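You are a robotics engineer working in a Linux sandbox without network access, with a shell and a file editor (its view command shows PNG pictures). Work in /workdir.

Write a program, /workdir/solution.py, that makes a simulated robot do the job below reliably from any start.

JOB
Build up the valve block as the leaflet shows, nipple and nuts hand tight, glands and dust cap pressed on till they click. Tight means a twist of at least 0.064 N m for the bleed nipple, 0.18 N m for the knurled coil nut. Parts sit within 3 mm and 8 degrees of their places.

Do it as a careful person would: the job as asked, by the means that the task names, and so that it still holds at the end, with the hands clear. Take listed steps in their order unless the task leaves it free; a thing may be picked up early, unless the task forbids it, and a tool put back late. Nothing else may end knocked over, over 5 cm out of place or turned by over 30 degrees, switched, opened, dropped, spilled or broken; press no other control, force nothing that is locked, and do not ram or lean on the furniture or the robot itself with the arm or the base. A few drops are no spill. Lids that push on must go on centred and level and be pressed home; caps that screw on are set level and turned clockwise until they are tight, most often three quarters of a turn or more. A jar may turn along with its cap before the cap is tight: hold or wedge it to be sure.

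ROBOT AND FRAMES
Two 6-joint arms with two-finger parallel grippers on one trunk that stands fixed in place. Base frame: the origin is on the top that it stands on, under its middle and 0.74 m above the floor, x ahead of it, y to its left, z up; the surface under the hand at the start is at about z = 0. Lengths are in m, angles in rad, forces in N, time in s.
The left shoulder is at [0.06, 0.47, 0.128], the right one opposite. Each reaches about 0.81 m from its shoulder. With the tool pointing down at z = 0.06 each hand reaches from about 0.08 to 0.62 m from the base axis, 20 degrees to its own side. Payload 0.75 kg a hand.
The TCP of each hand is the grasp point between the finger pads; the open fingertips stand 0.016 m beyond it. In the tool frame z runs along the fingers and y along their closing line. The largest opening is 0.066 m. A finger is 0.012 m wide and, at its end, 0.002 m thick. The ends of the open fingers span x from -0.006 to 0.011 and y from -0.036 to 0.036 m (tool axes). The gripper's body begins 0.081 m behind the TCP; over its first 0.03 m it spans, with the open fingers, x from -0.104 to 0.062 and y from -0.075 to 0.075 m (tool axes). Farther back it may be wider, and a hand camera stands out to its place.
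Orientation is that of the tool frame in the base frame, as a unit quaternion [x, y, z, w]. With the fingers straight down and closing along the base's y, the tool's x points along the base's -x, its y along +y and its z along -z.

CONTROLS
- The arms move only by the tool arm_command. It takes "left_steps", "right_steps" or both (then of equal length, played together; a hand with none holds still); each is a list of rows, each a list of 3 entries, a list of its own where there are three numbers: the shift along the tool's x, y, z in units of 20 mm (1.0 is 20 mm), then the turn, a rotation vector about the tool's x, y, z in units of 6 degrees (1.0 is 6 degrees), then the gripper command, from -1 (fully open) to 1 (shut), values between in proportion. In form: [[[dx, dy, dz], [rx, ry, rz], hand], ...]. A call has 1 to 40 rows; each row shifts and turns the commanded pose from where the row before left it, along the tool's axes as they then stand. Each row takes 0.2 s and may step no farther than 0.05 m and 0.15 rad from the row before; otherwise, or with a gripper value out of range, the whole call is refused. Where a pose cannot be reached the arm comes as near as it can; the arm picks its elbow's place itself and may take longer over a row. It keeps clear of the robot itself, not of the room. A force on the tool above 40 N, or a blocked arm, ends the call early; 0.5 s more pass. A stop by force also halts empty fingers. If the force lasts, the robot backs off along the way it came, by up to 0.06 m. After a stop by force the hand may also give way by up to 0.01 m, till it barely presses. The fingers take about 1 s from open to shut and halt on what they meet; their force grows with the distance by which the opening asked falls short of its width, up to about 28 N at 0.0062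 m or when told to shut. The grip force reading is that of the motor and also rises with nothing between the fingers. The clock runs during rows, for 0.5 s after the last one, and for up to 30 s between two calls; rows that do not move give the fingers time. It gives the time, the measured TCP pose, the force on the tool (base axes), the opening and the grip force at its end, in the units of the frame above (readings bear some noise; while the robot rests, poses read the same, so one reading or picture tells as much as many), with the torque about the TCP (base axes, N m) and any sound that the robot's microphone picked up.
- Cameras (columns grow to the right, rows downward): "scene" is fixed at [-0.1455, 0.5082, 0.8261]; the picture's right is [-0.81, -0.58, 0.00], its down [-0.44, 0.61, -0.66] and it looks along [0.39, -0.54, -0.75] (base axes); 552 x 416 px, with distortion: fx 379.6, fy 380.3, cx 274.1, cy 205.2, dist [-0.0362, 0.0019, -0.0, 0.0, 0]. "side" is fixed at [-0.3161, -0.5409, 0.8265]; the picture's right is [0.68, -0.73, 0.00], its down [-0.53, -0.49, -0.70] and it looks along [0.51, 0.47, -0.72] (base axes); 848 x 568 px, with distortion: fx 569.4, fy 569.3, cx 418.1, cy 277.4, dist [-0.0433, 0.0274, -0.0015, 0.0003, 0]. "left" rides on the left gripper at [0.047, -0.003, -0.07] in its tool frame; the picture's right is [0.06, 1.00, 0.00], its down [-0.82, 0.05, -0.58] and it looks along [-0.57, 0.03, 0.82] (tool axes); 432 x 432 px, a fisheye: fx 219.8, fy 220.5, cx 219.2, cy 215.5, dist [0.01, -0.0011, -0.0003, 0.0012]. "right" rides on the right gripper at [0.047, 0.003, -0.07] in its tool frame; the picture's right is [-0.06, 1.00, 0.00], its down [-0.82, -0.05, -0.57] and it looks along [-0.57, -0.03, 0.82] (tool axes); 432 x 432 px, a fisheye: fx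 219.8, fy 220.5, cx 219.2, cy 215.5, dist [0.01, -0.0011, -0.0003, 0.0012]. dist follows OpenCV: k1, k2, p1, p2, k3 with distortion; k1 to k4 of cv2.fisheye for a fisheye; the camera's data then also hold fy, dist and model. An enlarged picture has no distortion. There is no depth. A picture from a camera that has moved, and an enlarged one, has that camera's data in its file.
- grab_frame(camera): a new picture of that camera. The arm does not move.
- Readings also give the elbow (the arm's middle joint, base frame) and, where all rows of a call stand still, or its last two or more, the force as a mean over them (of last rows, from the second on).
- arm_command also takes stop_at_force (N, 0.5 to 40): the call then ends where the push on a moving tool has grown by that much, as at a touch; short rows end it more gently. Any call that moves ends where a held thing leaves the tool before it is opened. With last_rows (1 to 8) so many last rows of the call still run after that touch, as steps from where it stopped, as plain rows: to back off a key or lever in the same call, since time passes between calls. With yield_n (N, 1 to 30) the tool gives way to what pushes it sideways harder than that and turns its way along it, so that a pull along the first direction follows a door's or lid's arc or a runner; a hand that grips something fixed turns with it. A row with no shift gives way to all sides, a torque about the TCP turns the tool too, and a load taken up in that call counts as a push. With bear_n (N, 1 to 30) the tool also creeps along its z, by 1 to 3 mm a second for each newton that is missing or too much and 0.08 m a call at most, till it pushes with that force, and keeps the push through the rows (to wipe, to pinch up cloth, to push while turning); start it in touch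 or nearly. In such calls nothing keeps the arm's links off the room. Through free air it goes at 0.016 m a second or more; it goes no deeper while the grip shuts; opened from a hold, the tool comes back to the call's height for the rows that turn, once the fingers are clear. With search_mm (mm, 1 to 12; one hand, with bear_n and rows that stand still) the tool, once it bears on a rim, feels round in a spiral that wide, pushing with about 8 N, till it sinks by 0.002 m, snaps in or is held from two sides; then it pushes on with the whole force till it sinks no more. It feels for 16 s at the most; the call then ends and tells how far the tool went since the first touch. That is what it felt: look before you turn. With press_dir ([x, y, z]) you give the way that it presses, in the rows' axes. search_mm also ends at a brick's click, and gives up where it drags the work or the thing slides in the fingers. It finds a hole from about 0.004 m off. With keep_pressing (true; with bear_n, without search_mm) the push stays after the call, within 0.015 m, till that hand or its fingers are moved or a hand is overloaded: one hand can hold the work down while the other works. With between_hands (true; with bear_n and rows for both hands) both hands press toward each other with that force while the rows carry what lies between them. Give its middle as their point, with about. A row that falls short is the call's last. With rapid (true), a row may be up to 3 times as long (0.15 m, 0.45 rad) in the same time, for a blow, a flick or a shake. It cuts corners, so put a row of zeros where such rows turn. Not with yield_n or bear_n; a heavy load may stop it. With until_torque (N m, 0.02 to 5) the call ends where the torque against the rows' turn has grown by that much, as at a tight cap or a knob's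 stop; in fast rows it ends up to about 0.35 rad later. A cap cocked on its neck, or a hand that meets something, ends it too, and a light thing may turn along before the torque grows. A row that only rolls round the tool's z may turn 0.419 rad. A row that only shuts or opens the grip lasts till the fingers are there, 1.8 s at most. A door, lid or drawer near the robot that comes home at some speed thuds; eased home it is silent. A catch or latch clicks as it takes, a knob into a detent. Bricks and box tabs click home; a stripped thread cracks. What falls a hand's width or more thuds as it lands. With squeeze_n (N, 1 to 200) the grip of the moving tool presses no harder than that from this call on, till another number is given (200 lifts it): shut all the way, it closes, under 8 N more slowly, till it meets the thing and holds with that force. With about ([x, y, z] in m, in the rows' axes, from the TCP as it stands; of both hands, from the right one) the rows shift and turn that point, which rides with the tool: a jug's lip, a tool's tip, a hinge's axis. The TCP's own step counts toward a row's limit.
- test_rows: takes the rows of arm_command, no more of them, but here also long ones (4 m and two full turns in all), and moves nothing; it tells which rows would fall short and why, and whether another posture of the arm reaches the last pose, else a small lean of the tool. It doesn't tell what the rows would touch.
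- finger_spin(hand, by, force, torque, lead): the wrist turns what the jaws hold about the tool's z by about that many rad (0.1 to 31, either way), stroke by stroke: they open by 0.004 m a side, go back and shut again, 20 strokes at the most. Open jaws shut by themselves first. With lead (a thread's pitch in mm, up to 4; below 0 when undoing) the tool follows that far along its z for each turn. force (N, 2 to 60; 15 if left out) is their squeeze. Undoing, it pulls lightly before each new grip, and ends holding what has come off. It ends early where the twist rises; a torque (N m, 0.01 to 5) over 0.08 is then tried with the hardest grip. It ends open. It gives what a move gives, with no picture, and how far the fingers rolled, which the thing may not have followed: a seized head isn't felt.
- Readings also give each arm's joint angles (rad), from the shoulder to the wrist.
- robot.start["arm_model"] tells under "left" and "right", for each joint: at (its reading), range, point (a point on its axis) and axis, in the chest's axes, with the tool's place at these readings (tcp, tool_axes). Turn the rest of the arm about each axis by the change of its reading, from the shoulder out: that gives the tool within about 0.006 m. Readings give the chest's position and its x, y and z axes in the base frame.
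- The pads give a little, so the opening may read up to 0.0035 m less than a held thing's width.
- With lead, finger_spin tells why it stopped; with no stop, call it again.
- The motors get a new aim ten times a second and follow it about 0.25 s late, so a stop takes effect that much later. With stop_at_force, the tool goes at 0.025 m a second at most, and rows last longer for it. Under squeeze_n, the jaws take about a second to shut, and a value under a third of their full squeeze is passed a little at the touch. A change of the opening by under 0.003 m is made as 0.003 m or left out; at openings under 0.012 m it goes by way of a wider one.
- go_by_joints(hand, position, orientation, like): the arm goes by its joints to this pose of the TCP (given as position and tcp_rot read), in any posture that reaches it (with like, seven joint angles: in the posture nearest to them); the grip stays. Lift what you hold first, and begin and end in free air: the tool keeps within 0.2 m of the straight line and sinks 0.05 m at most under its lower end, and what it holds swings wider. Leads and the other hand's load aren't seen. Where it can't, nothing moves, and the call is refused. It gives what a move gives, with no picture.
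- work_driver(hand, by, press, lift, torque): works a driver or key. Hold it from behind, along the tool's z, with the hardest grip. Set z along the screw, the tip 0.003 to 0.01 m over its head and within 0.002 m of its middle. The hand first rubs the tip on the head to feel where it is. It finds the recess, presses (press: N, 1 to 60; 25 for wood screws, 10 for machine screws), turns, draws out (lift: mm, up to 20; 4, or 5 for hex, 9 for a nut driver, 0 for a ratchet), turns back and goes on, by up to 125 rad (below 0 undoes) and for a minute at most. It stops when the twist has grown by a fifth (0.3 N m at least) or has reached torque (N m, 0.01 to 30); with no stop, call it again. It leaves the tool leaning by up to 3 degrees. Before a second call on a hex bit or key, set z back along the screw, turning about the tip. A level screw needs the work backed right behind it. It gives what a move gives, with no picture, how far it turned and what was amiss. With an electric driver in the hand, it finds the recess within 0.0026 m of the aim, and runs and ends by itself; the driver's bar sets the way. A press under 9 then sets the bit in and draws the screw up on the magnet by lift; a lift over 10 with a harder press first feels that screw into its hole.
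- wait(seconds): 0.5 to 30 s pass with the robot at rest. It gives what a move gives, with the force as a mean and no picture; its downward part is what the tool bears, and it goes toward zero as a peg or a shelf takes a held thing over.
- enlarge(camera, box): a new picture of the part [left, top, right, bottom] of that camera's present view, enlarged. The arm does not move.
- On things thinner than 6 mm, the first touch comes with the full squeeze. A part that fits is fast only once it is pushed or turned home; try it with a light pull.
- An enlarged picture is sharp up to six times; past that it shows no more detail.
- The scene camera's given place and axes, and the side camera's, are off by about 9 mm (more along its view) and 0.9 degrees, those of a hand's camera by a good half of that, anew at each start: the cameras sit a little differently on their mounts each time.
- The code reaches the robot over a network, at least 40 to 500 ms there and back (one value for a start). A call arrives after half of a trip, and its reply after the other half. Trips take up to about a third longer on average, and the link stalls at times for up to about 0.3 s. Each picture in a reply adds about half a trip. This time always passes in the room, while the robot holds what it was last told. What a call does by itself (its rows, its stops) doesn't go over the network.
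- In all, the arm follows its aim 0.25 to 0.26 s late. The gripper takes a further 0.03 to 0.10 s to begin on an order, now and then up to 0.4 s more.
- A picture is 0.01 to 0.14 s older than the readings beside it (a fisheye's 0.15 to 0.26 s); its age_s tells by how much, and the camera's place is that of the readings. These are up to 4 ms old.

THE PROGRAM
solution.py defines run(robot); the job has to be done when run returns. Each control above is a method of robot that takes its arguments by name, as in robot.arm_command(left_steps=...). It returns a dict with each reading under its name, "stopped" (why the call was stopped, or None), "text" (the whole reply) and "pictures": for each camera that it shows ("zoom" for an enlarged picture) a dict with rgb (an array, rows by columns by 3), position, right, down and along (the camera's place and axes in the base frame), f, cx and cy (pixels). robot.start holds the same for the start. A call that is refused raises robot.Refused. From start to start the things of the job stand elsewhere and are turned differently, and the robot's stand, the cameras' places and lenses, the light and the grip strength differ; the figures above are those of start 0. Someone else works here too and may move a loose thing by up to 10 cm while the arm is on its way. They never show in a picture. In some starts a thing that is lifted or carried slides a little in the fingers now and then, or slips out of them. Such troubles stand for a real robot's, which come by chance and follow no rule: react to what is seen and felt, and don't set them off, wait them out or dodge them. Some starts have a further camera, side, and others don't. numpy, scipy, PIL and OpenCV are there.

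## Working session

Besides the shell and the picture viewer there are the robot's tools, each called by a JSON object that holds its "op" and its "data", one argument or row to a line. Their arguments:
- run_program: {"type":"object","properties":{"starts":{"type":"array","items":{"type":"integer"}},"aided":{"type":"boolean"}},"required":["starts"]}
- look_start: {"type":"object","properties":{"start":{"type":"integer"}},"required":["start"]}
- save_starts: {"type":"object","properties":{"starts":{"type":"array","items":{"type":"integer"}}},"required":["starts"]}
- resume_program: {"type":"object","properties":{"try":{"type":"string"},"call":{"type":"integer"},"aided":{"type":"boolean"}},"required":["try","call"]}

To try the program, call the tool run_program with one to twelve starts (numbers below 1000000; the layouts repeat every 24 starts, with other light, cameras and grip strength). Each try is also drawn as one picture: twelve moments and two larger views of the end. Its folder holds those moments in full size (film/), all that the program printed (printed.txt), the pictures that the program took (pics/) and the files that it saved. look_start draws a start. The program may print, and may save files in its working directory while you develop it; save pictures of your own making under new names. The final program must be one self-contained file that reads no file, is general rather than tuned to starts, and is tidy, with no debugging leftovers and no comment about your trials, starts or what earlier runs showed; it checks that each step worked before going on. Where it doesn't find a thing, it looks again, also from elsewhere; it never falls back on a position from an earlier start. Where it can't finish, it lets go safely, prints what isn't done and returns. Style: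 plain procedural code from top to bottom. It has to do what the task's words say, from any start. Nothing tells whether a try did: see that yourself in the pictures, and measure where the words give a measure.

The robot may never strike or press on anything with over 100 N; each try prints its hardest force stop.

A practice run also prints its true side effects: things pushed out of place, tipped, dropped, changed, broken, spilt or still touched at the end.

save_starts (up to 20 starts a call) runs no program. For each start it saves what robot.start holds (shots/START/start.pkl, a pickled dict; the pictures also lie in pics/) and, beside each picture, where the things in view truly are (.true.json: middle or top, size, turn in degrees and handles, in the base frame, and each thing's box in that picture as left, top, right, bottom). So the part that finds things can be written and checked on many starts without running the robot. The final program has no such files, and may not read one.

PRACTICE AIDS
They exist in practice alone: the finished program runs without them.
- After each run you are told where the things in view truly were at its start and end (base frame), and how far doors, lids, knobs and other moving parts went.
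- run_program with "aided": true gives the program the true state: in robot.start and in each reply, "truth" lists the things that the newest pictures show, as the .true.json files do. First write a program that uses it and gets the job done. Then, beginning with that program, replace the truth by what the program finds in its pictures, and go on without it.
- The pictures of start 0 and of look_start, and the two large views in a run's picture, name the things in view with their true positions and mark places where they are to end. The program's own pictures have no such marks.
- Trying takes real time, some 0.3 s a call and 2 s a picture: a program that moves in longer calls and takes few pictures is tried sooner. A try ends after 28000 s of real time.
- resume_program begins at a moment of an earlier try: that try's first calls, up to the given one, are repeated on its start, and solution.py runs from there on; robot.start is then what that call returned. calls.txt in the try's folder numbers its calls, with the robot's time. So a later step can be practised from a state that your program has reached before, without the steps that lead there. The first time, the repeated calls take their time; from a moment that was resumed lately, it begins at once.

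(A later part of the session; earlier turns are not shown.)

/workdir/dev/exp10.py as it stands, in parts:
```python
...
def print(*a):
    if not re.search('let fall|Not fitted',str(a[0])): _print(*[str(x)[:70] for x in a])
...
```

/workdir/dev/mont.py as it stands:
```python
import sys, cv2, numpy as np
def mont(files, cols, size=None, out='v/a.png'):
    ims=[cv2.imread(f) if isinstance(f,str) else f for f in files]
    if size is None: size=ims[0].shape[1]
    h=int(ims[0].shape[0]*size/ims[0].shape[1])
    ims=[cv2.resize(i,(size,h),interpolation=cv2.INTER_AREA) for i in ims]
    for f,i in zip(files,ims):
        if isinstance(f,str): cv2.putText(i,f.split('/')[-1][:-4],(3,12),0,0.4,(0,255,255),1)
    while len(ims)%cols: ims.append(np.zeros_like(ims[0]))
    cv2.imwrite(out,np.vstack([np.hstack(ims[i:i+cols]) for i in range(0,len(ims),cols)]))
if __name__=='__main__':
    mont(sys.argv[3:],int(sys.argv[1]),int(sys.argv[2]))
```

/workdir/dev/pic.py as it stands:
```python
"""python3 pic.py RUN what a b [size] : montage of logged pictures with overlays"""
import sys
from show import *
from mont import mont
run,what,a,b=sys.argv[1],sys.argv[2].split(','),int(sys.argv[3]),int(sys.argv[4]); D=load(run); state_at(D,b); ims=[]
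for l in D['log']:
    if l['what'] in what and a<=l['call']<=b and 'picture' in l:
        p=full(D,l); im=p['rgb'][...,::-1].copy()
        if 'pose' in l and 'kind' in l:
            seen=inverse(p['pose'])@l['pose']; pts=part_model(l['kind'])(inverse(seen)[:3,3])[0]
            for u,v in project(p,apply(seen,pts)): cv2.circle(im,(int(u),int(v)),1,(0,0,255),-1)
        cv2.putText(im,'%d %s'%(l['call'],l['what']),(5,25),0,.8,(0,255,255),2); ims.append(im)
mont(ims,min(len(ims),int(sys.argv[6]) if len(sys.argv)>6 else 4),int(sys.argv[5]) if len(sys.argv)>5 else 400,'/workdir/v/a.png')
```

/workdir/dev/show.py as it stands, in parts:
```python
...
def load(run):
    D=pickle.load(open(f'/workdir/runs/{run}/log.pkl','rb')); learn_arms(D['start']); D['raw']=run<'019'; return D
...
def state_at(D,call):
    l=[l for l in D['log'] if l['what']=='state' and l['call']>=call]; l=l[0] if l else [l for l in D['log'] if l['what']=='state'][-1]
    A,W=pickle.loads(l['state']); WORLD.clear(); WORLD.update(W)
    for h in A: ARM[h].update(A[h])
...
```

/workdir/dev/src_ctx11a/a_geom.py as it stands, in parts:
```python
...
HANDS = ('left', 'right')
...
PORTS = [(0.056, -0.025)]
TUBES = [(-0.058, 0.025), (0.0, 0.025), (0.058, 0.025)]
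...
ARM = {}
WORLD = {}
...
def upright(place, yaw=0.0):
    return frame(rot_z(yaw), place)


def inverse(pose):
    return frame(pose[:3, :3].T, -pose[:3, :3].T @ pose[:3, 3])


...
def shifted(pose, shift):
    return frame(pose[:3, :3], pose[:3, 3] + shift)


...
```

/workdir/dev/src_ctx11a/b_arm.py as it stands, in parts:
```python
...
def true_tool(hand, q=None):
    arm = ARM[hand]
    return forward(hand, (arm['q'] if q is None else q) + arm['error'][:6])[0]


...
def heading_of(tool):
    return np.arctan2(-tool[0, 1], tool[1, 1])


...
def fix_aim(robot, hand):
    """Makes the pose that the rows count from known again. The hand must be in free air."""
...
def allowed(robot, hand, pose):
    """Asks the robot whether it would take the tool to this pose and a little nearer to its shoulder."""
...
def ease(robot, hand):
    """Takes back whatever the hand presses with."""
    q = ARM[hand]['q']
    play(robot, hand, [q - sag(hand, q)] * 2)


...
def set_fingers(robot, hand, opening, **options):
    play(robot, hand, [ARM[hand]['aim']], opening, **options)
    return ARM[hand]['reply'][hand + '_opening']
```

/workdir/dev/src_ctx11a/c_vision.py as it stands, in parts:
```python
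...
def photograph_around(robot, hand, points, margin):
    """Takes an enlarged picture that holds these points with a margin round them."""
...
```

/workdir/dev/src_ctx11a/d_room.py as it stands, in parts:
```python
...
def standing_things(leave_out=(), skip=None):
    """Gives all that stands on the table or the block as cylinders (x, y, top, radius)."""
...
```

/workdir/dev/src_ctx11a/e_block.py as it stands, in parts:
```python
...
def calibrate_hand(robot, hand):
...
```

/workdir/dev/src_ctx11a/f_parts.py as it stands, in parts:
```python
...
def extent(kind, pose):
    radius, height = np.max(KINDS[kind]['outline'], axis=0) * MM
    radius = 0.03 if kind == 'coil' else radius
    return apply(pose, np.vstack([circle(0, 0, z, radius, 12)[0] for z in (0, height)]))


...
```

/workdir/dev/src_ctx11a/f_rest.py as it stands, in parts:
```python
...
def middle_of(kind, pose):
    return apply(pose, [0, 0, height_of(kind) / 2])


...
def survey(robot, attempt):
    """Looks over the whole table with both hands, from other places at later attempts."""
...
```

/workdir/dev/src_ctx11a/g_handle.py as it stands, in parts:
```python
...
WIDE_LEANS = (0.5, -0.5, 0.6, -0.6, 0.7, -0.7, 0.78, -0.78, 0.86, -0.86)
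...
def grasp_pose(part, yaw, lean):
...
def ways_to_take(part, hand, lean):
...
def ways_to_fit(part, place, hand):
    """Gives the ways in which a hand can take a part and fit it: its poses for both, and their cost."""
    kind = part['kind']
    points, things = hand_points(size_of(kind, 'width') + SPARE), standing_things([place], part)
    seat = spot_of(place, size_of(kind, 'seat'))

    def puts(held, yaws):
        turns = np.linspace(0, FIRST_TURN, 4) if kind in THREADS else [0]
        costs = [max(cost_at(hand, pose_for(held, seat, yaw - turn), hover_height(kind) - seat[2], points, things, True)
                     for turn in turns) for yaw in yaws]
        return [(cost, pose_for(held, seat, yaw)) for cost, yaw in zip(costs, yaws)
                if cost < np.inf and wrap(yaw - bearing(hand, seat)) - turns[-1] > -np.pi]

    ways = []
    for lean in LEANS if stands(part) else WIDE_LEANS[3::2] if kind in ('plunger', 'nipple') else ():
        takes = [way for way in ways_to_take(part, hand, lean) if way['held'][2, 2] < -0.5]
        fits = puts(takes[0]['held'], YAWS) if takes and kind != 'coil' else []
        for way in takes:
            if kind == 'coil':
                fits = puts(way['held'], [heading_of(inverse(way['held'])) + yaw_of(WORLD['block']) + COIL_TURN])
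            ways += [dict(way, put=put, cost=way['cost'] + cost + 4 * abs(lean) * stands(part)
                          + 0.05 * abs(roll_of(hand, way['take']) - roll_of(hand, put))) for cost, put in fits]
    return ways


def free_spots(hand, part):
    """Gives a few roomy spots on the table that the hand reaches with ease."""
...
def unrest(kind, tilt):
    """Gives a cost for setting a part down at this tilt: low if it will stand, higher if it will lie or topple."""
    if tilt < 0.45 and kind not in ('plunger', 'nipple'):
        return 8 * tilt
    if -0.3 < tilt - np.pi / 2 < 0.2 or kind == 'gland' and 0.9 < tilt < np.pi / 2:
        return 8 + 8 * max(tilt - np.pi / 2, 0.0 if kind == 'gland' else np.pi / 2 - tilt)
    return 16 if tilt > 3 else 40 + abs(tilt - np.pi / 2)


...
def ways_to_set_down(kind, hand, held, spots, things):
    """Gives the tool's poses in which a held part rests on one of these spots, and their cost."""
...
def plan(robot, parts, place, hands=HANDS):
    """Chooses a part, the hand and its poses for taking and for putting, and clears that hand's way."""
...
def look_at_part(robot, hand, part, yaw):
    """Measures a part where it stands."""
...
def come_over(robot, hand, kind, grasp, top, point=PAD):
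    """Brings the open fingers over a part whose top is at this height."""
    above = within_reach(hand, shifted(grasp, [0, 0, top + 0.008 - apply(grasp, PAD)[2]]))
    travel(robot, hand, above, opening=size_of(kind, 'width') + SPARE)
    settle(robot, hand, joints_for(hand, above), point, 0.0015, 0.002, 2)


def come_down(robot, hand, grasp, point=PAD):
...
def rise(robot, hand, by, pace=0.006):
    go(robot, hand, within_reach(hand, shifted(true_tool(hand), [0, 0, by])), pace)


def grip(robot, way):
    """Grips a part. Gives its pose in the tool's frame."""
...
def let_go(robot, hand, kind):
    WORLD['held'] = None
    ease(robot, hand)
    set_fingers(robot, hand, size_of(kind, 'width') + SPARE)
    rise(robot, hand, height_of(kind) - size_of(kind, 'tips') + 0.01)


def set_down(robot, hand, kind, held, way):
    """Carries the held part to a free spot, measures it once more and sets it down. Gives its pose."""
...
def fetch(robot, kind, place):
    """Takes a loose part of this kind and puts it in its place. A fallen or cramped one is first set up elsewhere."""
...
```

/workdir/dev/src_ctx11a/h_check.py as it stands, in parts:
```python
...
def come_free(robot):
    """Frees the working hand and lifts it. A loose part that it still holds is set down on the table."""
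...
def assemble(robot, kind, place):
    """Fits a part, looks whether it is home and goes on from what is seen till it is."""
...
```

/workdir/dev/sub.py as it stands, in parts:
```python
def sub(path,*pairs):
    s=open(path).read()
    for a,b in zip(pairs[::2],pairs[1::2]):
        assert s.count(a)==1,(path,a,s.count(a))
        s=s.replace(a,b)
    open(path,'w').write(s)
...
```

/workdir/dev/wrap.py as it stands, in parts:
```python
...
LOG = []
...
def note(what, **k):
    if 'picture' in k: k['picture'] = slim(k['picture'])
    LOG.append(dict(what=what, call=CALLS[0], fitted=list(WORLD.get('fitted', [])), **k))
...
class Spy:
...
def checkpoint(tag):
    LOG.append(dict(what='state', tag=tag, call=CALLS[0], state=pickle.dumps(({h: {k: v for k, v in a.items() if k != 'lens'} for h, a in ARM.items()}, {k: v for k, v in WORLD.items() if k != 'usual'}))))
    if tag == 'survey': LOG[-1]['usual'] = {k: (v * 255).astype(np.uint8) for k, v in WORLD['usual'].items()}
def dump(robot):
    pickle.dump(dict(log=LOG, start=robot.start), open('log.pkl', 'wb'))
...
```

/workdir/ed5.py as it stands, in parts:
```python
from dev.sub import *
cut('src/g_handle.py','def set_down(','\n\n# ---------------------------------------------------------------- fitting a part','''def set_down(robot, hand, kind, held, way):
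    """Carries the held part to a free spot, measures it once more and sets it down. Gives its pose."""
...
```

```bash
cd /workdir && python3 dev/rec.py 026_start149 nipple | cut -c1-200 | head -60; grep -l . runs/*/log.pkl | tr '\n' ' '
```

```text
69 cand nipple [  24. -126.   21.] 0.53 0.77
69 FOUND [('nipple', [25, -127, 21], '')]
    truth [('nipple', [19, -125, 37], 0)]
158 cand nipple [  24. -126.   21.] 0.54 0.78
158 FOUND [('nipple', [25, -127, 21], '')]
    truth [('nipple', [19, -125, 37], 0)]
263 plan nipple right fit cost 0.9 lean 0.00 take [  27. -124.   48.]
266 look nipple [  25. -127.   21.] [  24. -125.   24.] 0.63
268 plan nipple right fit cost 0.9 lean 0.00 take [  26. -123.   48.]
272 there [1.  1.3] 0.00
274 grip 13.0
277 held 0.64 [ 0.3  0.2 -0.2] [ 0.4 -0.5  0.5]
277 TROUBLE nipple forced
283 held 0.54 [-0.   0.   0.2] [ 0.3 -0.1 -0.2]
295 seen nipple share 0.15 colour 0.00 match 0.10 z 46.7 yaw 30
298 seen nipple share 0.18 colour 0.00 match 0.07 z 43.9 yaw 7
323 cand nipple [  24. -132.   21.] 0.72 0.30
323 stray nipple [ 275. -321.    0.] 0.65
323 FOUND [('nipple', [275, -321, 0], 'fell')]
    truth [('nipple', [264, -321, 7], 90)]
331 rest nipple [ 272. -321.    7.] tilt 90 c 0.67 e 0.46 T [([264, -321, 7], 90)]
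333 plan nipple right move cost 13.5 lean 0.00 take [ 275. -319.   19.]
335 plan nipple right move cost 13.5 lean 0.00 take [ 275. -319.   19.]
339 there [ 1.2 -0.4] 0.06
342 grip 15.0
345 held 0.58 [ 1.  -0.1 -1.2] [-0.5 -1.2  0. ]
359 rest nipple [ 212. -236.    7.] tilt 90 c 0.67 e 0.51 T [([206, -236, 7], 90)]
361 plan nipple right move cost 13.5 lean 0.00 take [ 214. -233.   19.]
363 plan nipple right move cost 13.5 lean 0.00 take [ 214. -233.   19.]
365 there [1.  1.2] 0.04
369 grip 15.0
372 held 0.60 [ 0.1 -0.  -2.1] [-0.5 -0.5  0. ]
386 rest nipple [ 273. -255.    7.] tilt 90 c 0.69 e 0.51 T [([266, -255, 7], 90)]
388 plan nipple right fit cost 3.3 lean 0.86 take [ 270. -260.   17.]
390 plan nipple right fit cost 3.3 lean 0.86 take [ 270. -260.   17.]
394 there [1.6 1.2] 0.03
396 grip 15.0
400 held 0.55 [ 0.7 -0.  -2. ] [-0.4  0.4 -0.1]
413 TROUBLE nipple stopped in row 4 (right hand): the held thing left the tool; the commanded pose is now the measured one
423 seen nipple share 0.82 colour 1.00 match 1.09 z 47.4 yaw 0
539 seen nipple share 0.66 colour 1.00 match 0.75 z 40.9 yaw -15
539 --- nipple
600 FOUND []
    truth [('nipple', [150, 21, 57], 0)]
859 FOUND []
    truth [('nipple', [150, 21, 57], 0)]
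914 FOUND []
    truth [('nipple', [150, 21, 57], 0)]
972 FOUND []
    truth [('nipple', [150, 21, 57], 0)]
1029 FOUND []
    truth [('nipple', [150, 21, 57], 0)]
1086 FOUND []
    truth [('nipple', [150, 21, 57], 0)]
1143 FOUND []
    truth [('nipple', [150, 21, 57], 0)]
1200 FOUND []
    truth [('nipple', [150, 21, 57], 0)]
1257 FOUND []
    truth [('nipple', [150, 21, 57], 0)]
runs/005_start0/log.pkl runs/006_start0/log.pkl runs/006_start6/log.pkl runs/007_start0/log.pkl runs/007_start2/log.pkl runs/007_start4/log.pkl runs/007_start6/log.pkl runs/008_start0/log.pkl runs/008_start2/log.pkl runs/008_start4/log.pkl runs/008_start6/log.pkl runs/009_start4/log.pkl runs/010_start6/log.pkl runs/011_start6/log.pkl runs/012_start0/log.pkl runs/013_start0/log.pkl runs/013_start10/log.pkl runs/013_start3/log.pkl runs/013_start7/log.pkl runs/014_start0/log.pkl runs/014_start3/log.pkl runs/014_start7/log.pkl runs/015_start0/log.pkl runs/015_start1/log.pkl runs/015_start10/log.pkl runs/015_start12/log.pkl runs/015_start13/log.pkl runs/015_start2/log.pkl runs/015_start3/log.pkl runs/015_start4/log.pkl runs/015_start5/log.pkl runs/015_start6/log.pkl runs/015_start8/log.pkl runs/015_start9/log.pkl runs/017_start0/log.pkl runs/017_start2/log.pkl runs/017_start4/log.pkl runs/017_start5/log.pkl runs/017_start7/log.pkl runs/017_start9/log.pkl runs/018_start24/log.pkl runs/018_start25/log.pkl runs/018_start27/log.pkl runs/018_start29/log.pkl runs/018_start30/log.pkl runs/018_start31/log.pkl runs/018_start32/log.pkl runs/018_start33/log.pkl runs/018_start34/log.pkl runs/021_start36/log.pkl runs/021_start37/log.pkl runs/021_start48/log.pkl runs/021_start51/log.pkl runs/021_start52/log.pkl runs/021_start55/log.pkl runs/021_start57/log.pkl runs/021_start59/log.pkl runs/022_start120/log.pkl runs/022_start121/log.pkl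 runs/022_start124/log.pkl runs/022_start126/log.pkl runs/022_start130/log.pkl runs/022_start131/log.pkl runs/022_start132/log.pkl runs/022_start133/log.pkl runs/023_start122/log.pkl runs/023_start123/log.pkl runs/023_start125/log.pkl runs/023_start127/log.pkl runs/023_start128/log.pkl runs/023_start129/log.pkl runs/023_start144/log.pkl runs/023_start145/log.pkl runs/025_start171/log.pkl runs/025_start195/log.pkl runs/026_start147/log.pkl runs/026_start149/log.pkl runs/026_start150/log.pkl runs/026_start154/log.pkl 
```

```bash
cd /workdir && cat > t84.py <<'EOF'
import sys; sys.path.insert(0,'dev')
from show import *
import glob
for f in sorted(glob.glob('runs/0[12][0-9]_*/log.pkl')):
    run=f.split('/')[1]
    if run<'017': continue
    D=pickle.load(open(f,'rb')); L=D['log']
    for i,l in enumerate(L):
        if l['what']=='plan' and l['kind']=='seal' and l['take'][2,3]<.03:
            # following calls until next plan
            out=[]
            for m in L[i+1:i+60]:
                if m['what']=='plan': break
                if m['what']=='call' and m['name']=='arm_command':
                    h=l['hand']; o=m['out']; out.append('%.1f/%.1f/%.0f'%(o[h+'_position'][2]*1000,o[h+'_opening']*1000,o[h+'_force'][2]))
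                if m['what'] in('grip','trouble','held'): out.append(m['what'])
                if m['what'] in('trouble','held'): break
            if len(out)>3: print(run,l['call'],'%.1f'%(l['take'][2,3]*1000),' '.join(out))
EOF
python3 t84.py; python3 - <<'EOF'
import pickle
D=pickle.load(open('/workdir/runs/026_start149/log.pkl','rb'))
for l in D['log']:
    if l['what']=='call' and l['name']=='arm_command' and 776<=l['call']<=830:
        o=l['out']; print(l['call'],'%.1f/%.1f/%.0f'%(o['left_position'][2]*1000,o['left_opening']*1000,o['left_finger_force']),end='; ')
EOF
```

```text
021_start37 569 17.5 29.8/39.9/3 26.5/39.9/-3 30.2/39.9/-2 20.4/39.9/3 17.5/39.9/0 17.3/14.0/1 17.4/40.0/1 trouble
021_start37 626 17.5 32.7/40.0/3 29.4/40.0/-0 20.8/40.0/3 17.1/40.0/5 17.1/14.1/5 17.4/39.9/1 trouble
021_start37 682 17.5 32.2/40.0/3 28.8/40.0/-2 21.9/40.0/3 18.5/40.0/3 17.4/14.3/7 17.5/40.1/1 trouble
021_start37 738 17.5 34.6/40.0/4 32.2/40.0/-0 29.9/40.0/-0 19.8/40.0/2 17.3/39.8/1 17.2/14.1/2 17.1/40.0/4 trouble
026_start149 874 16.0 28.7/40.0/4 16.6/39.8/13 16.5/40.0/8 16.6/14.5/13 16.6/39.8/8 trouble
026_start149 929 16.0 28.3/40.0/4 29.4/40.0/-0 16.5/39.8/16 16.4/40.0/18 16.4/14.5/15 17.2/30.0/1 trouble
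026_start149 987 16.0 28.8/40.0/4 16.5/39.3/21 16.4/39.8/17 16.4/14.5/14 17.0/31.5/0 trouble
026_start149 1044 16.0 29.5/40.0/4 16.3/39.5/18 16.3/39.5/20 16.5/14.3/14 16.8/33.8/1 trouble
026_start149 1101 16.0 29.3/40.0/3 16.6/39.8/15 16.6/40.0/10 16.5/14.3/11 17.2/34.8/-1 trouble
026_start149 1158 16.0 29.3/39.8/3 16.4/39.8/7 16.3/39.5/17 16.2/14.0/18 17.0/27.0/2 trouble
026_start149 1215 16.0 28.2/40.0/3 16.5/40.0/15 16.5/39.8/16 16.3/14.0/17 17.0/28.0/3 trouble
026_start149 1272 16.0 28.5/39.5/4 16.3/39.3/18 16.3/39.5/11 16.4/14.0/19 16.9/39.3/6 trouble
026_start149 1329 16.0 29.3/40.0/3 29.9/40.0/-1 29.6/40.0/2 16.4/39.8/24 16.4/39.8/19 16.5/30.7/-1 trouble
777 43.8/39.5/0; 778 45.6/39.5/0; 779 46.1/26.5/33; 780 75.3/26.5/33; 781 135.5/26.5/33; 784 130.5/26.7/32; 785 130.8/26.7/33; 786 131.3/26.7/33; 787 121.6/26.7/33; 788 116.5/26.7/33; 789 115.0/26.7/33; 790 110.0/26.7/33; 791 100.5/26.7/33; 792 91.2/26.7/33; 793 79.2/26.7/34; 794 70.3/26.7/33; 795 70.0/26.7/33; 796 70.3/39.8/0; 797 84.9/39.8/0; 798 145.8/65.8/0; 803 146.2/39.8/0; 804 144.5/39.8/0; 809 59.6/39.8/0; 811 46.3/39.8/0; 812 44.7/26.2/33; 813 73.7/26.2/33; 814 133.3/26.2/33; 816 131.9/26.2/33; 817 159.8/26.2/33; 819 40.0/26.2/34; 821 29.9/26.2/33; 822 31.1/26.2/33; 823 16.5/26.2/33; 824 16.5/26.2/33; 825 16.6/40.3/0; 826 31.7/40.3/0; 827 33.1/52.2/0; 828 64.0/52.2/0; 829 144.1/66.0/0; 
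```

```bash
cd /workdir && cat > t85.py <<'EOF'
import sys; sys.path.insert(0,'dev')
from show import *
import time
D=load('026_start150'); state_at(D,632)
print([ (p['kind'],p.get('fell')) for p in WORLD['parts']])
WORLD['parts']=[p for p in WORLD['parts'] if p['kind']!='nipple']
for l in D['log']:
    if l['what']=='rest' and l['call']<460:
        part=dict(kind='nipple',pose=l['pose'],ground=0.0,fell=True)
        ax=l['pose'][:3,2]
        print(l['call'],middle_of('nipple',l['pose'])*1000,'axis %.0f'%np.degrees(np.arctan2(ax[1],ax[0])))
        for hand in HANDS:
            for lean in WIDE_LEANS:
                T=ways_to_take(part,hand,lean)
                print('   ',hand,lean,[('%.1f'%w['cost'],'%.2f'%w['held'][2,2]) for w in T]) if abs(lean)>.75 else 0
            W=ways_to_fit(part,PORTS[0],hand); print('  fit',hand,sorted('%.1f'%w['cost'] for w in W)[:4])
    if l['what']=='call' and l['name']=='test_rows' and 345<l['call']<352: print(l['call'],l['out']['text'][:200])
EOF
python3 t85.py
```

```text
[('seal', False), ('seal', False), ('seal', False), ('coil', False), ('coil', False), ('coil', False), ('cap', False), ('nut', False), ('nut', False), ('nut', False), ('plunger', False), ('plunger', False), ('plunger', False), ('nipple', True)]
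177 [ 56.9 168.1  16. ] axis 0
    left 0.78 [('0.6', '-0.71'), ('0.6', '-0.71'), ('16.1', '-0.71'), ('5.7', '-0.71'), ('0.6', '-0.71')]
    left -0.78 [('0.5', '-0.71'), ('0.1', '-0.71'), ('0.1', '-0.71'), ('0.1', '-0.71'), ('0.6', '-0.71')]
    left 0.86 [('5.9', '-0.65'), ('5.8', '-0.65'), ('15.8', '-0.65'), ('15.8', '-0.65'), ('5.9', '-0.65')]
    left -0.86 [('0.8', '-0.65'), ('0.4', '-0.65'), ('0.3', '-0.65'), ('0.4', '-0.65'), ('0.7', '-0.65')]
  fit left ['0.7', '0.7', '0.7', '0.7']
    right 0.78 [('1.1', '-0.71'), ('6.3', '-0.71')]
    right -0.78 [('1.1', '-0.71'), ('1.0', '-0.71'), ('1.0', '-0.71')]
    right 0.86 [('6.4', '-0.65'), ('16.3', '-0.65')]
    right -0.86 [('7.5', '-0.65'), ('1.3', '-0.65'), ('1.1', '-0.65')]
  fit right ['10.0', '10.4', '13.0', '13.0']
347 [159.9 190.9   7. ] axis 119
    left 0.78 [('4.6', '-0.70')]
    left -0.78 [('0.5', '-0.70')]
    left 0.86 [('16.9', '-0.76')]
    left -0.86 [('0.8', '-0.76')]
  fit left []
    right 0.78 []
    right -0.78 [('3.5', '0.70')]
    right 0.86 []
    right -0.86 [('10.7', '0.76')]
  fit right []
348 every row is in reach
349 every row is in reach
350 every row is in reach
351 every row is in reach
372 [216.1 207.5   7. ] axis 120
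    left 0.78 []
    left -0.78 [('0.5', '-0.70')]
    left 0.86 []
    left -0.86 [('0.8', '-0.76')]
  fit left []
    right 0.78 []
    right -0.78 []
    right 0.86 []
    right -0.86 []
  fit right []
395 [ 55.5 167.4   7. ] axis 91
    left 0.78 [('15.5', '0.70')]
    left -0.78 [('0.5', '-0.70')]
    left 0.86 [('16.8', '0.76')]
    left -0.86 [('0.8', '-0.76')]
  fit left []
    right 0.78 []
    right -0.78 [('5.8', '0.70')]
    right 0.86 []
    right -0.86 [('11.2', '0.76')]
  fit right []
423 [215.1 207.3   7. ] axis 120
    left 0.78 []
    left -0.78 [('0.5', '-0.70')]
    left 0.86 []
    left -0.86 [('0.8', '-0.76')]
  fit left []
    right 0.78 []
    right -0.78 []
    right 0.86 []
    right -0.86 []
  fit right []
447 [ 56.7 167.8   7. ] axis 90
    left 0.78 [('15.1', '0.70')]
    left -0.78 [('0.5', '-0.70')]
    left 0.86 [('16.8', '0.76')]
    left -0.86 [('0.8', '-0.76')]
  fit left []
    right 0.78 []
    right -0.78 [('5.1', '0.70')]
    right 0.86 []
    right -0.86 [('10.7', '0.76')]
  fit right []
```

```bash
cd /workdir && cat dev/sub.py && python3 - <<'EOF'
from dev.sub import *
sub('src/g_handle.py',"""    if tilt < 0.45 and kind not in ('plunger', 'nipple'):
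        return 8 * tilt""","""    if tilt < {'plunger': 0, 'nipple': 0.07}.get(kind, 0.45):
        return 8 * tilt""")
sub('src/g_handle.py',"WIDE_LEANS[3::2] if kind in ('plunger', 'nipple') else ()","WIDE_LEANS[3::2] if kind == 'plunger' else ()")
EOF
cat > dev/exp12.py <<'EOF'
T=dict(lay=0,on=False)
_unrest=unrest
def unrest(kind,tilt): return 30 if T['on'] and tilt<.5 else _unrest(kind,tilt)
_put_in=put_in
def put_in(robot,way,place,held):
    kind=way['part']['kind']
    if kind=='nipple' and T['lay']<3:
        T['lay']+=1; T['on']=True; hand=way['hand']
        W=[w for w in ways_to_set_down(kind,hand,held,free_spots(hand,None),standing_things())[:20]]
        T['on']=False
        w=next(w for w in W[T['lay']*2:] if allowed(robot,hand,w['put']))
        WORLD['parts'].append(dict(kind=kind,pose=set_down(robot,hand,kind,held,w),ground=0.0,fell=True))
        return fetch(robot,kind,place)
    return _put_in(robot,way,place,held)
def snap(robot,hand,tag,part):
    note('snap',tag=tag,kind='seal',pose=part,picture=photograph_around(robot,hand,extent('seal',part),0.012))
def seal_test(robot):
    way=plan(robot,[p for p in WORLD['parts'] if p['kind']=='seal'],TUBES[1]); part,hand=way['part'],way['hand']
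    look_at_part(robot,hand,part,heading_of(way['take'])); way=plan(robot,[part],TUBES[1],[hand])
    held=grip(robot,way); WORLD['parts']=[o for o in WORLD['parts'] if o is not part]; rise(robot,hand,.03)
    w=next(w for w in ways_to_set_down('seal',hand,held,free_spots(hand,None),standing_things()) if allowed(robot,hand,w['put']))
    pose=set_down(robot,hand,'seal',held,w)
    for sq in (3,6,12,200):
        part=dict(kind='seal',pose=upright(pose[:3,3]*[1,1,0]),ground=0.0)
        look_at_part(robot,hand,part,heading_of(w['put'])); pose=part['pose']
        take=shifted(grasp_pose(part,heading_of(w['put']),0),[0,0,.001])
        come_over(robot,hand,'seal',take,.005); come_down(robot,hand,take); ease(robot,hand)
        set_fingers(robot,hand,0,squeeze_n=sq); r=ARM[hand]['reply']; out=[sq,r[hand+'_position'][2],r[hand+'_opening'],r[hand+'_finger_force']]
        set_fingers(robot,hand,0); out.append(ARM[hand]['reply'][hand+'_opening'])
        snap(robot,hand,'shut %d'%sq,pose); t0=true_tool(hand)
        rise(robot,hand,.02); out.append(ARM[hand]['reply'][hand+'_opening'])
        snap(robot,hand,'up %d'%sq,true_tool(hand)@inverse(t0)@pose)
        if sq==6:
            set_fingers(robot,hand,0,squeeze_n=200); out.append(ARM[hand]['reply'][hand+'_opening'])
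            snap(robot,hand,'hard %d'%sq,true_tool(hand)@inverse(t0)@pose)
        print(out)
        come_down(robot,hand,shifted(t0,[0,0,.001])); let_go(robot,hand,'seal')
    WORLD['parts'].append(dict(kind='seal',pose=pose,ground=0.0))
def build_up(robot):
    for hand in HANDS: fix_aim(robot,hand)
    for hand in HANDS: calibrate_hand(robot,hand)
    WORLD['lost']=WORLD['block'][:3,3]; survey(robot,0); checkpoint('survey')
    try: seal_test(robot)
    except Trouble as e: print(e); WORLD['kind']='seal'; come_free(robot)
    checkpoint('sealed')
    assemble(robot,'nipple',PORTS[0])
def is_home(kind,seen,slack): return True
ATTEMPTS=4
_run=run
def run(robot):
    robot=Spy(robot)
    try: _run(robot)
    except Exception: print(traceback.format_exc()[-500:])
    finally: dump(robot)
    for l in LOG:
        if l['what']=='fatal' and 'Trouble:' not in l['text']: print(l['text'][-500:])
EOF
./mk.sh exp12
```

```text
def sub(path,*pairs):
    s=open(path).read()
    for a,b in zip(pairs[::2],pairs[1::2]):
        assert s.count(a)==1,(path,a,s.count(a))
        s=s.replace(a,b)
    open(path,'w').write(s)
def cut(path,a,b,new):
    s=open(path).read(); i=s.index(a); j=s.index(b,i) if b else len(s)
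    open(path,'w').write(s[:i]+new+s[j:])
```

{"op": "run_program", "data": {
  "starts": [149,150],
  "aided": true
}}

```text
start 149: the program ran to its end; ended at 540 s after 269 calls; force stops 0; side effects: none; picture: runs/027_start149/film.png
truly, at the start (base frame, m): piston middle [0.238, -0.115, 0.025], turned 111.0 degrees; piston middle [0.314, -0.226, 0.025], turned 105.0 degrees; valve plunger middle [0.003, -0.244, 0.035], turned 82.0 degrees; coil seal middle [-0.059, 0.158, 0.033], turned 78.0 degrees; solenoid coil middle [0.2, 0.005, 0.02], turned 95.0 degrees; valve plunger middle [0.008, -0.204, 0.035], turned 82.0 degrees; coil seal middle [-0.047, 0.212, 0.033], turned 78.0 degrees; solenoid coil middle [0.098, 0.189, 0.02], turned 72.0 degrees; valve plunger middle [0.014, -0.165, 0.035], turned 82.0 degrees; coil seal middle [-0.035, 0.267, 0.033], turned 78.0 degrees; solenoid coil middle [0.191, 0.291, 0.02], turned 74.0 degrees; piston gland middle [0.136, -0.232, 0.009], turned 74.0 degrees; piston gland middle [0.205, -0.216, 0.009], turned 88.0 degrees; bleed nipple middle [0.019, -0.125, 0.037], turned 82.0 degrees; dust cap middle [0.121, -0.331, 0.008], turned 71.0 degrees; knurled coil nut middle [0.205, 0.179, 0.011], turned 95.0 degrees
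truly, at the end (base frame, m): piston middle [0.238, -0.115, 0.025], turned 111.0 degrees; piston middle [0.314, -0.226, 0.025], turned 105.0 degrees; valve plunger middle [0.003, -0.244, 0.035], turned 82.0 degrees; coil seal middle [-0.059, 0.158, 0.033], turned 78.0 degrees; solenoid coil middle [0.2, 0.005, 0.02], turned 95.0 degrees; valve plunger middle [0.009, -0.204, 0.035], turned 82.0 degrees; coil seal middle [-0.047, 0.212, 0.033], turned 78.0 degrees; solenoid coil middle [0.098, 0.189, 0.02], turned 72.0 degrees; valve plunger middle [0.014, -0.165, 0.035], turned 82.0 degrees; coil seal middle [0.086, 0.289, 0.003], turned 104.0 degrees; solenoid coil middle [0.191, 0.291, 0.02], turned 74.0 degrees; piston gland middle [0.136, -0.232, 0.009], turned 74.0 degrees; piston gland middle [0.205, -0.216, 0.009], turned 88.0 degrees; bleed nipple middle [0.15, 0.021, 0.063], turned -15.0 degrees; dust cap middle [0.121, -0.331, 0.008], turned 71.0 degrees; knurled coil nut middle [0.205, 0.179, 0.011], turned 95.0 degrees
[3, 0.0168, 0.0225, 3.2, 0.0225, 0.0225]
[6, 0.0164, 0.0215, 3.7, 0.0215, 0.0215, 0.0145]
[12, 0.0164, 0.0182, 9.2, 0.018, 0.018]
[200, 0.0165, 0.014, 33.0, 0.014, 0.014]
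Not fitted: piston, piston, gland, gland, cap, plunger, plunger, plunger, seal, seal, seal, coil, coil, coil, nut, nut, nut.

start 150: the program ran to its end; ended at 499 s after 279 calls; force stops 0; side effects: none; picture: runs/027_start150/film.png
truly, at the start (base frame, m): piston middle [-0.002, 0.152, 0.025], turned -97.0 degrees; piston middle [0.065, 0.208, 0.025], turned -110.0 degrees; valve plunger middle [0.325, 0.195, 0.035], turned -89.0 degrees; coil seal middle [0.335, -0.148, 0.033], turned -99.0 degrees; solenoid coil middle [0.116, -0.145, 0.02], turned -126.0 degrees; valve plunger middle [0.326, 0.155, 0.035], turned -89.0 degrees; coil seal middle [0.327, -0.204, 0.033], turned -99.0 degrees; solenoid coil middle [0.204, -0.202, 0.02], turned -99.0 degrees; valve plunger middle [0.326, 0.115, 0.035], turned -89.0 degrees; coil seal middle [0.319, -0.259, 0.033], turned -99.0 degrees; solenoid coil middle [0.196, -0.28, 0.02], turned -89.0 degrees; piston gland middle [0.24, 0.137, 0.009], turned -56.0 degrees; piston gland middle [0.15, 0.163, 0.009], turned -60.0 degrees; bleed nipple middle [0.327, 0.075, 0.037], turned -89.0 degrees; dust cap middle [-0.003, 0.295, 0.008], turned -86.0 degrees; knurled coil nut middle [0.06, -0.06, 0.011], turned -75.0 degrees
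truly, at the end (base frame, m): piston middle [-0.002, 0.152, 0.025], turned -97.0 degrees; piston middle [0.065, 0.208, 0.025], turned -110.0 degrees; valve plunger middle [0.325, 0.195, 0.035], turned -89.0 degrees; coil seal middle [0.249, -0.378, 0.003], turned -135.0 degrees; solenoid coil middle [0.116, -0.145, 0.02], turned -126.0 degrees; valve plunger middle [0.326, 0.155, 0.035], turned -89.0 degrees; coil seal middle [0.327, -0.204, 0.033], turned -99.0 degrees; solenoid coil middle [0.204, -0.202, 0.02], turned -99.0 degrees; valve plunger middle [0.326, 0.115, 0.035], turned -89.0 degrees; coil seal middle [0.319, -0.259, 0.033], turned -99.0 degrees; solenoid coil middle [0.196, -0.28, 0.02], turned -89.0 degrees; piston gland middle [0.24, 0.137, 0.009], turned -56.0 degrees; piston gland middle [0.15, 0.163, 0.009], turned -60.0 degrees; bleed nipple middle [0.15, -0.071, 0.063], turned -14.0 degrees; dust cap middle [-0.003, 0.295, 0.008], turned -86.0 degrees; knurled coil nut middle [0.06, -0.06, 0.011], turned -75.0 degrees
[3, 0.0166, 0.0232, 2.9, 0.0232, 0.0232]
[6, 0.0164, 0.0214, 4.1, 0.0214, 0.0214, 0.0149]
[12, 0.0164, 0.018, 10.2, 0.018, 0.018]
[200, 0.0163, 0.0146, 25.5, 0.0146, 0.0146]
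Not fitted: piston, piston, gland, gland, cap, plunger, plunger, plunger, seal, seal, seal, coil, coil, coil, nut, nut, nut.
```

```bash
cd /workdir; python3 dev/pic.py 027_start149 snap 0 300 400 5; for r in 027_start149 027_start150; do python3 dev/rec.py $r nipple | cut -c1-150 | grep -v -e there -e cand; done
```

```text
69 FOUND [('nipple', [25, -127, 21], '')]
    truth [('nipple', [19, -125, 37], 0)]
154 plan nipple right fit cost 1.4 lean 0.00 take [  27. -125.   48.]
157 look nipple [  25. -127.   21.] [  25. -126.   24.] 0.70
159 plan nipple right fit cost 0.9 lean 0.00 take [  27. -123.   48.]
163 grip 13.0
167 held 0.61 [0.3 0.1 2.4] [ 0.2 -0.4  0.4]
180 rest nipple [ 274. -355.   16.] tilt 0 c 0.69 e 0.74 T [([266, -354, 16], 0)]
182 plan nipple right fit cost 0.6 lean 0.00 take [ 276. -353.   28.]
185 look nipple [ 274. -355.    0.] [ 274. -355.    1.] 0.75
187 plan nipple right fit cost 0.6 lean 0.00 take [ 276. -353.   28.]
192 grip 13.0
196 held 0.64 [ 0.7  0.3 -0. ] [ 0.1 -0.1  0.4]
208 rest nipple [ 275. -354.   16.] tilt 0 c 0.69 e 0.77 T [([267, -354, 16], 0)]
210 plan nipple right fit cost 0.6 lean 0.00 take [ 278. -353.   28.]
213 look nipple [ 275. -354.    0.] [ 275. -354.    0.] 0.79
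215 plan nipple right fit cost 0.6 lean 0.00 take [ 278. -353.   28.]
219 grip 13.0
223 held 0.65 [ 0.6  0.3 -0.1] [ 0.2 -0.1  0.5]
235 rest nipple [ 272. -296.   16.] tilt 0 c 0.66 e 0.58 T [([264, -296, 16], 0)]
237 plan nipple right fit cost 0.6 lean 0.00 take [ 275. -295.   28.]
240 look nipple [ 272. -296.    0.] [ 271. -296.    0.] 0.75
242 plan nipple right fit cost 0.6 lean 0.00 take [ 274. -295.   28.]
247 grip 13.0
250 held 0.58 [1.3 0.7 2.3] [ 0.3 -0.5 -0.3]
268 seen nipple share 0.83 colour 1.00 match 1.08 z 47.4 yaw 15
268 --- nipple
69 FOUND [('nipple', [329, 79, 21], '')]
    truth [('nipple', [327, 75, 37], 0)]
158 plan nipple left fit cost 1.3 lean 0.00 take [330.  77.  48.]
161 look nipple [329.  79.  21.] [328.  78.  22.] 0.67
163 plan nipple left fit cost 0.8 lean 0.00 take [327.  76.  48.]
169 grip 13.0
173 held 0.67 [-1.  -0.7  0. ] [-0.3  0.7  0.6]
187 rest nipple [255. 347.  16.] tilt 0 c 0.69 e 0.73 T [([254, 344, 16], 0)]
189 plan nipple left fit cost 0.6 lean 0.00 take [255. 344.  28.]
192 look nipple [255. 347.   0.] [255. 347.   2.] 0.74
194 plan nipple left fit cost 0.6 lean 0.00 take [255. 344.  28.]
198 grip 13.0
202 held 0.65 [ 0.1 -1.2  0.7] [-0.4 -0.1 -0.2]
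218 rest nipple [258. 345.  16.] tilt 0 c 0.70 e 0.74 T [([257, 343, 16], 0)]
220 plan nipple left fit cost 0.6 lean 0.00 take [258. 342.  28.]
223 look nipple [258. 345.   0.] [258. 346.   2.] 0.71
225 plan nipple left fit cost 0.6 lean 0.00 take [258. 343.  28.]
230 grip 13.0
234 held 0.62 [ 0.1 -1.4  0.5] [-0.3 -0.  -0.1]
246 rest nipple [317. 305.  16.] tilt 0 c 0.70 e 0.76 T [([315, 302, 16], 0)]
248 plan nipple left fit cost 0.6 lean 0.00 take [317. 302.  28.]
251 look nipple [317. 305.   0.] [317. 306.   0.] 0.74
253 plan nipple left fit cost 0.6 lean 0.00 take [317. 303.  28.]
257 grip 13.0
260 held 0.67 [ 0.2 -1.   0.3] [-0.6 -0.2 -0. ]
278 seen nipple share 0.69 colour 1.00 match 1.10 z 47.2 yaw 13
278 --- nipple
```

View /workdir/v/a.png

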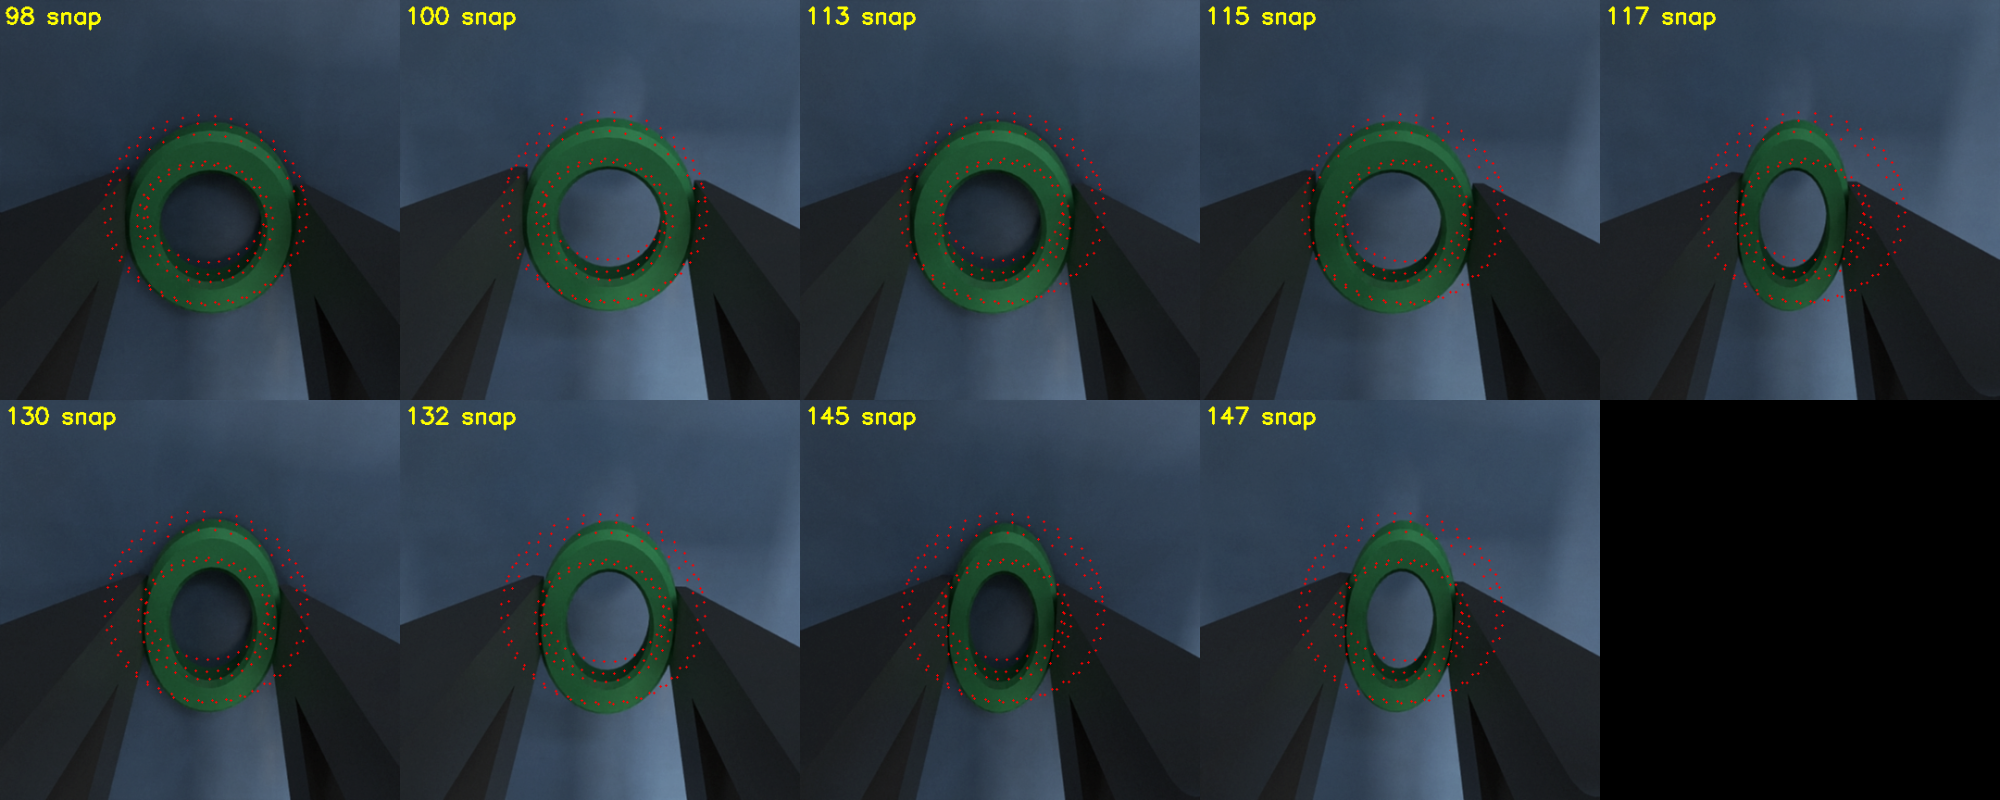

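```bash
cd /workdir && cat > t86.py <<'EOF'
import pickle,numpy as np
for run in ('026_start147','026_start154','025_start171'):
    D=pickle.load(open(f'runs/{run}/log.pkl','rb')); L=D['log']
    i=[i for i,l in enumerate(L) if l['what']=='grip' and l['kind']=='cap'][-1]
    h=[l for l in L[:i] if l['what']=='plan'][-1]['hand']
    out=[]
    for m in L[i-1:i+90]:
        if m['what']=='state': break
        if m['what']=='call' and m['name']=='arm_command':
            o=m['out']; out.append('%.0f/%.1f/%.0f'%(o[h+'_position'][2]*1000,o[h+'_opening']*1000,o[h+'_finger_force'])+'!'*('heard' in o['text']))
    print(run,' '.join(out))
EOF
python3 t86.py
```

```text
026_start147 20/9.5/12 51/9.5/12 106/9.5/12 103/13.3/14 100/13.3/13 97/13.3/14 94/13.3/14 90/13.3/14 84/13.3/13 84/12.9/32 82/12.9/31! 82/12.9/31 82/26.9/0 102/26.9/0 144/66.0/0
026_start154 20/9.6/12 49/9.6/12 102/10.4/14 97/13.4/11 99/13.4/11 99/13.4/11 96/13.4/11 97/13.4/11 95/13.4/11 92/13.4/11 90/13.4/12 89/13.4/11 88/13.4/11 103/13.4/11 108/13.4/11 98/13.4/11 100/13.4/11 99/13.4/11 98/13.4/11 96/13.4/12 95/13.4/11 93/13.4/11 88/13.4/11 86/13.4/11 82/13.4/11 82/13.0/28 81/13.0/29! 81/13.0/29 81/25.9/0 103/25.9/0 143/65.9/0
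025_start171 20/9.7/12 52/9.7/12 108/9.7/12 105/13.7/12 106/13.7/12 106/13.7/12 107/13.7/12 107/13.7/12 108/13.7/12 102/13.7/12 97/13.7/12 92/13.7/12 89/13.7/12 89/13.3/28 86/13.3/28 84/13.3/28! 84/13.3/28 84/26.3/0 106/26.3/0 147/65.9/0
```

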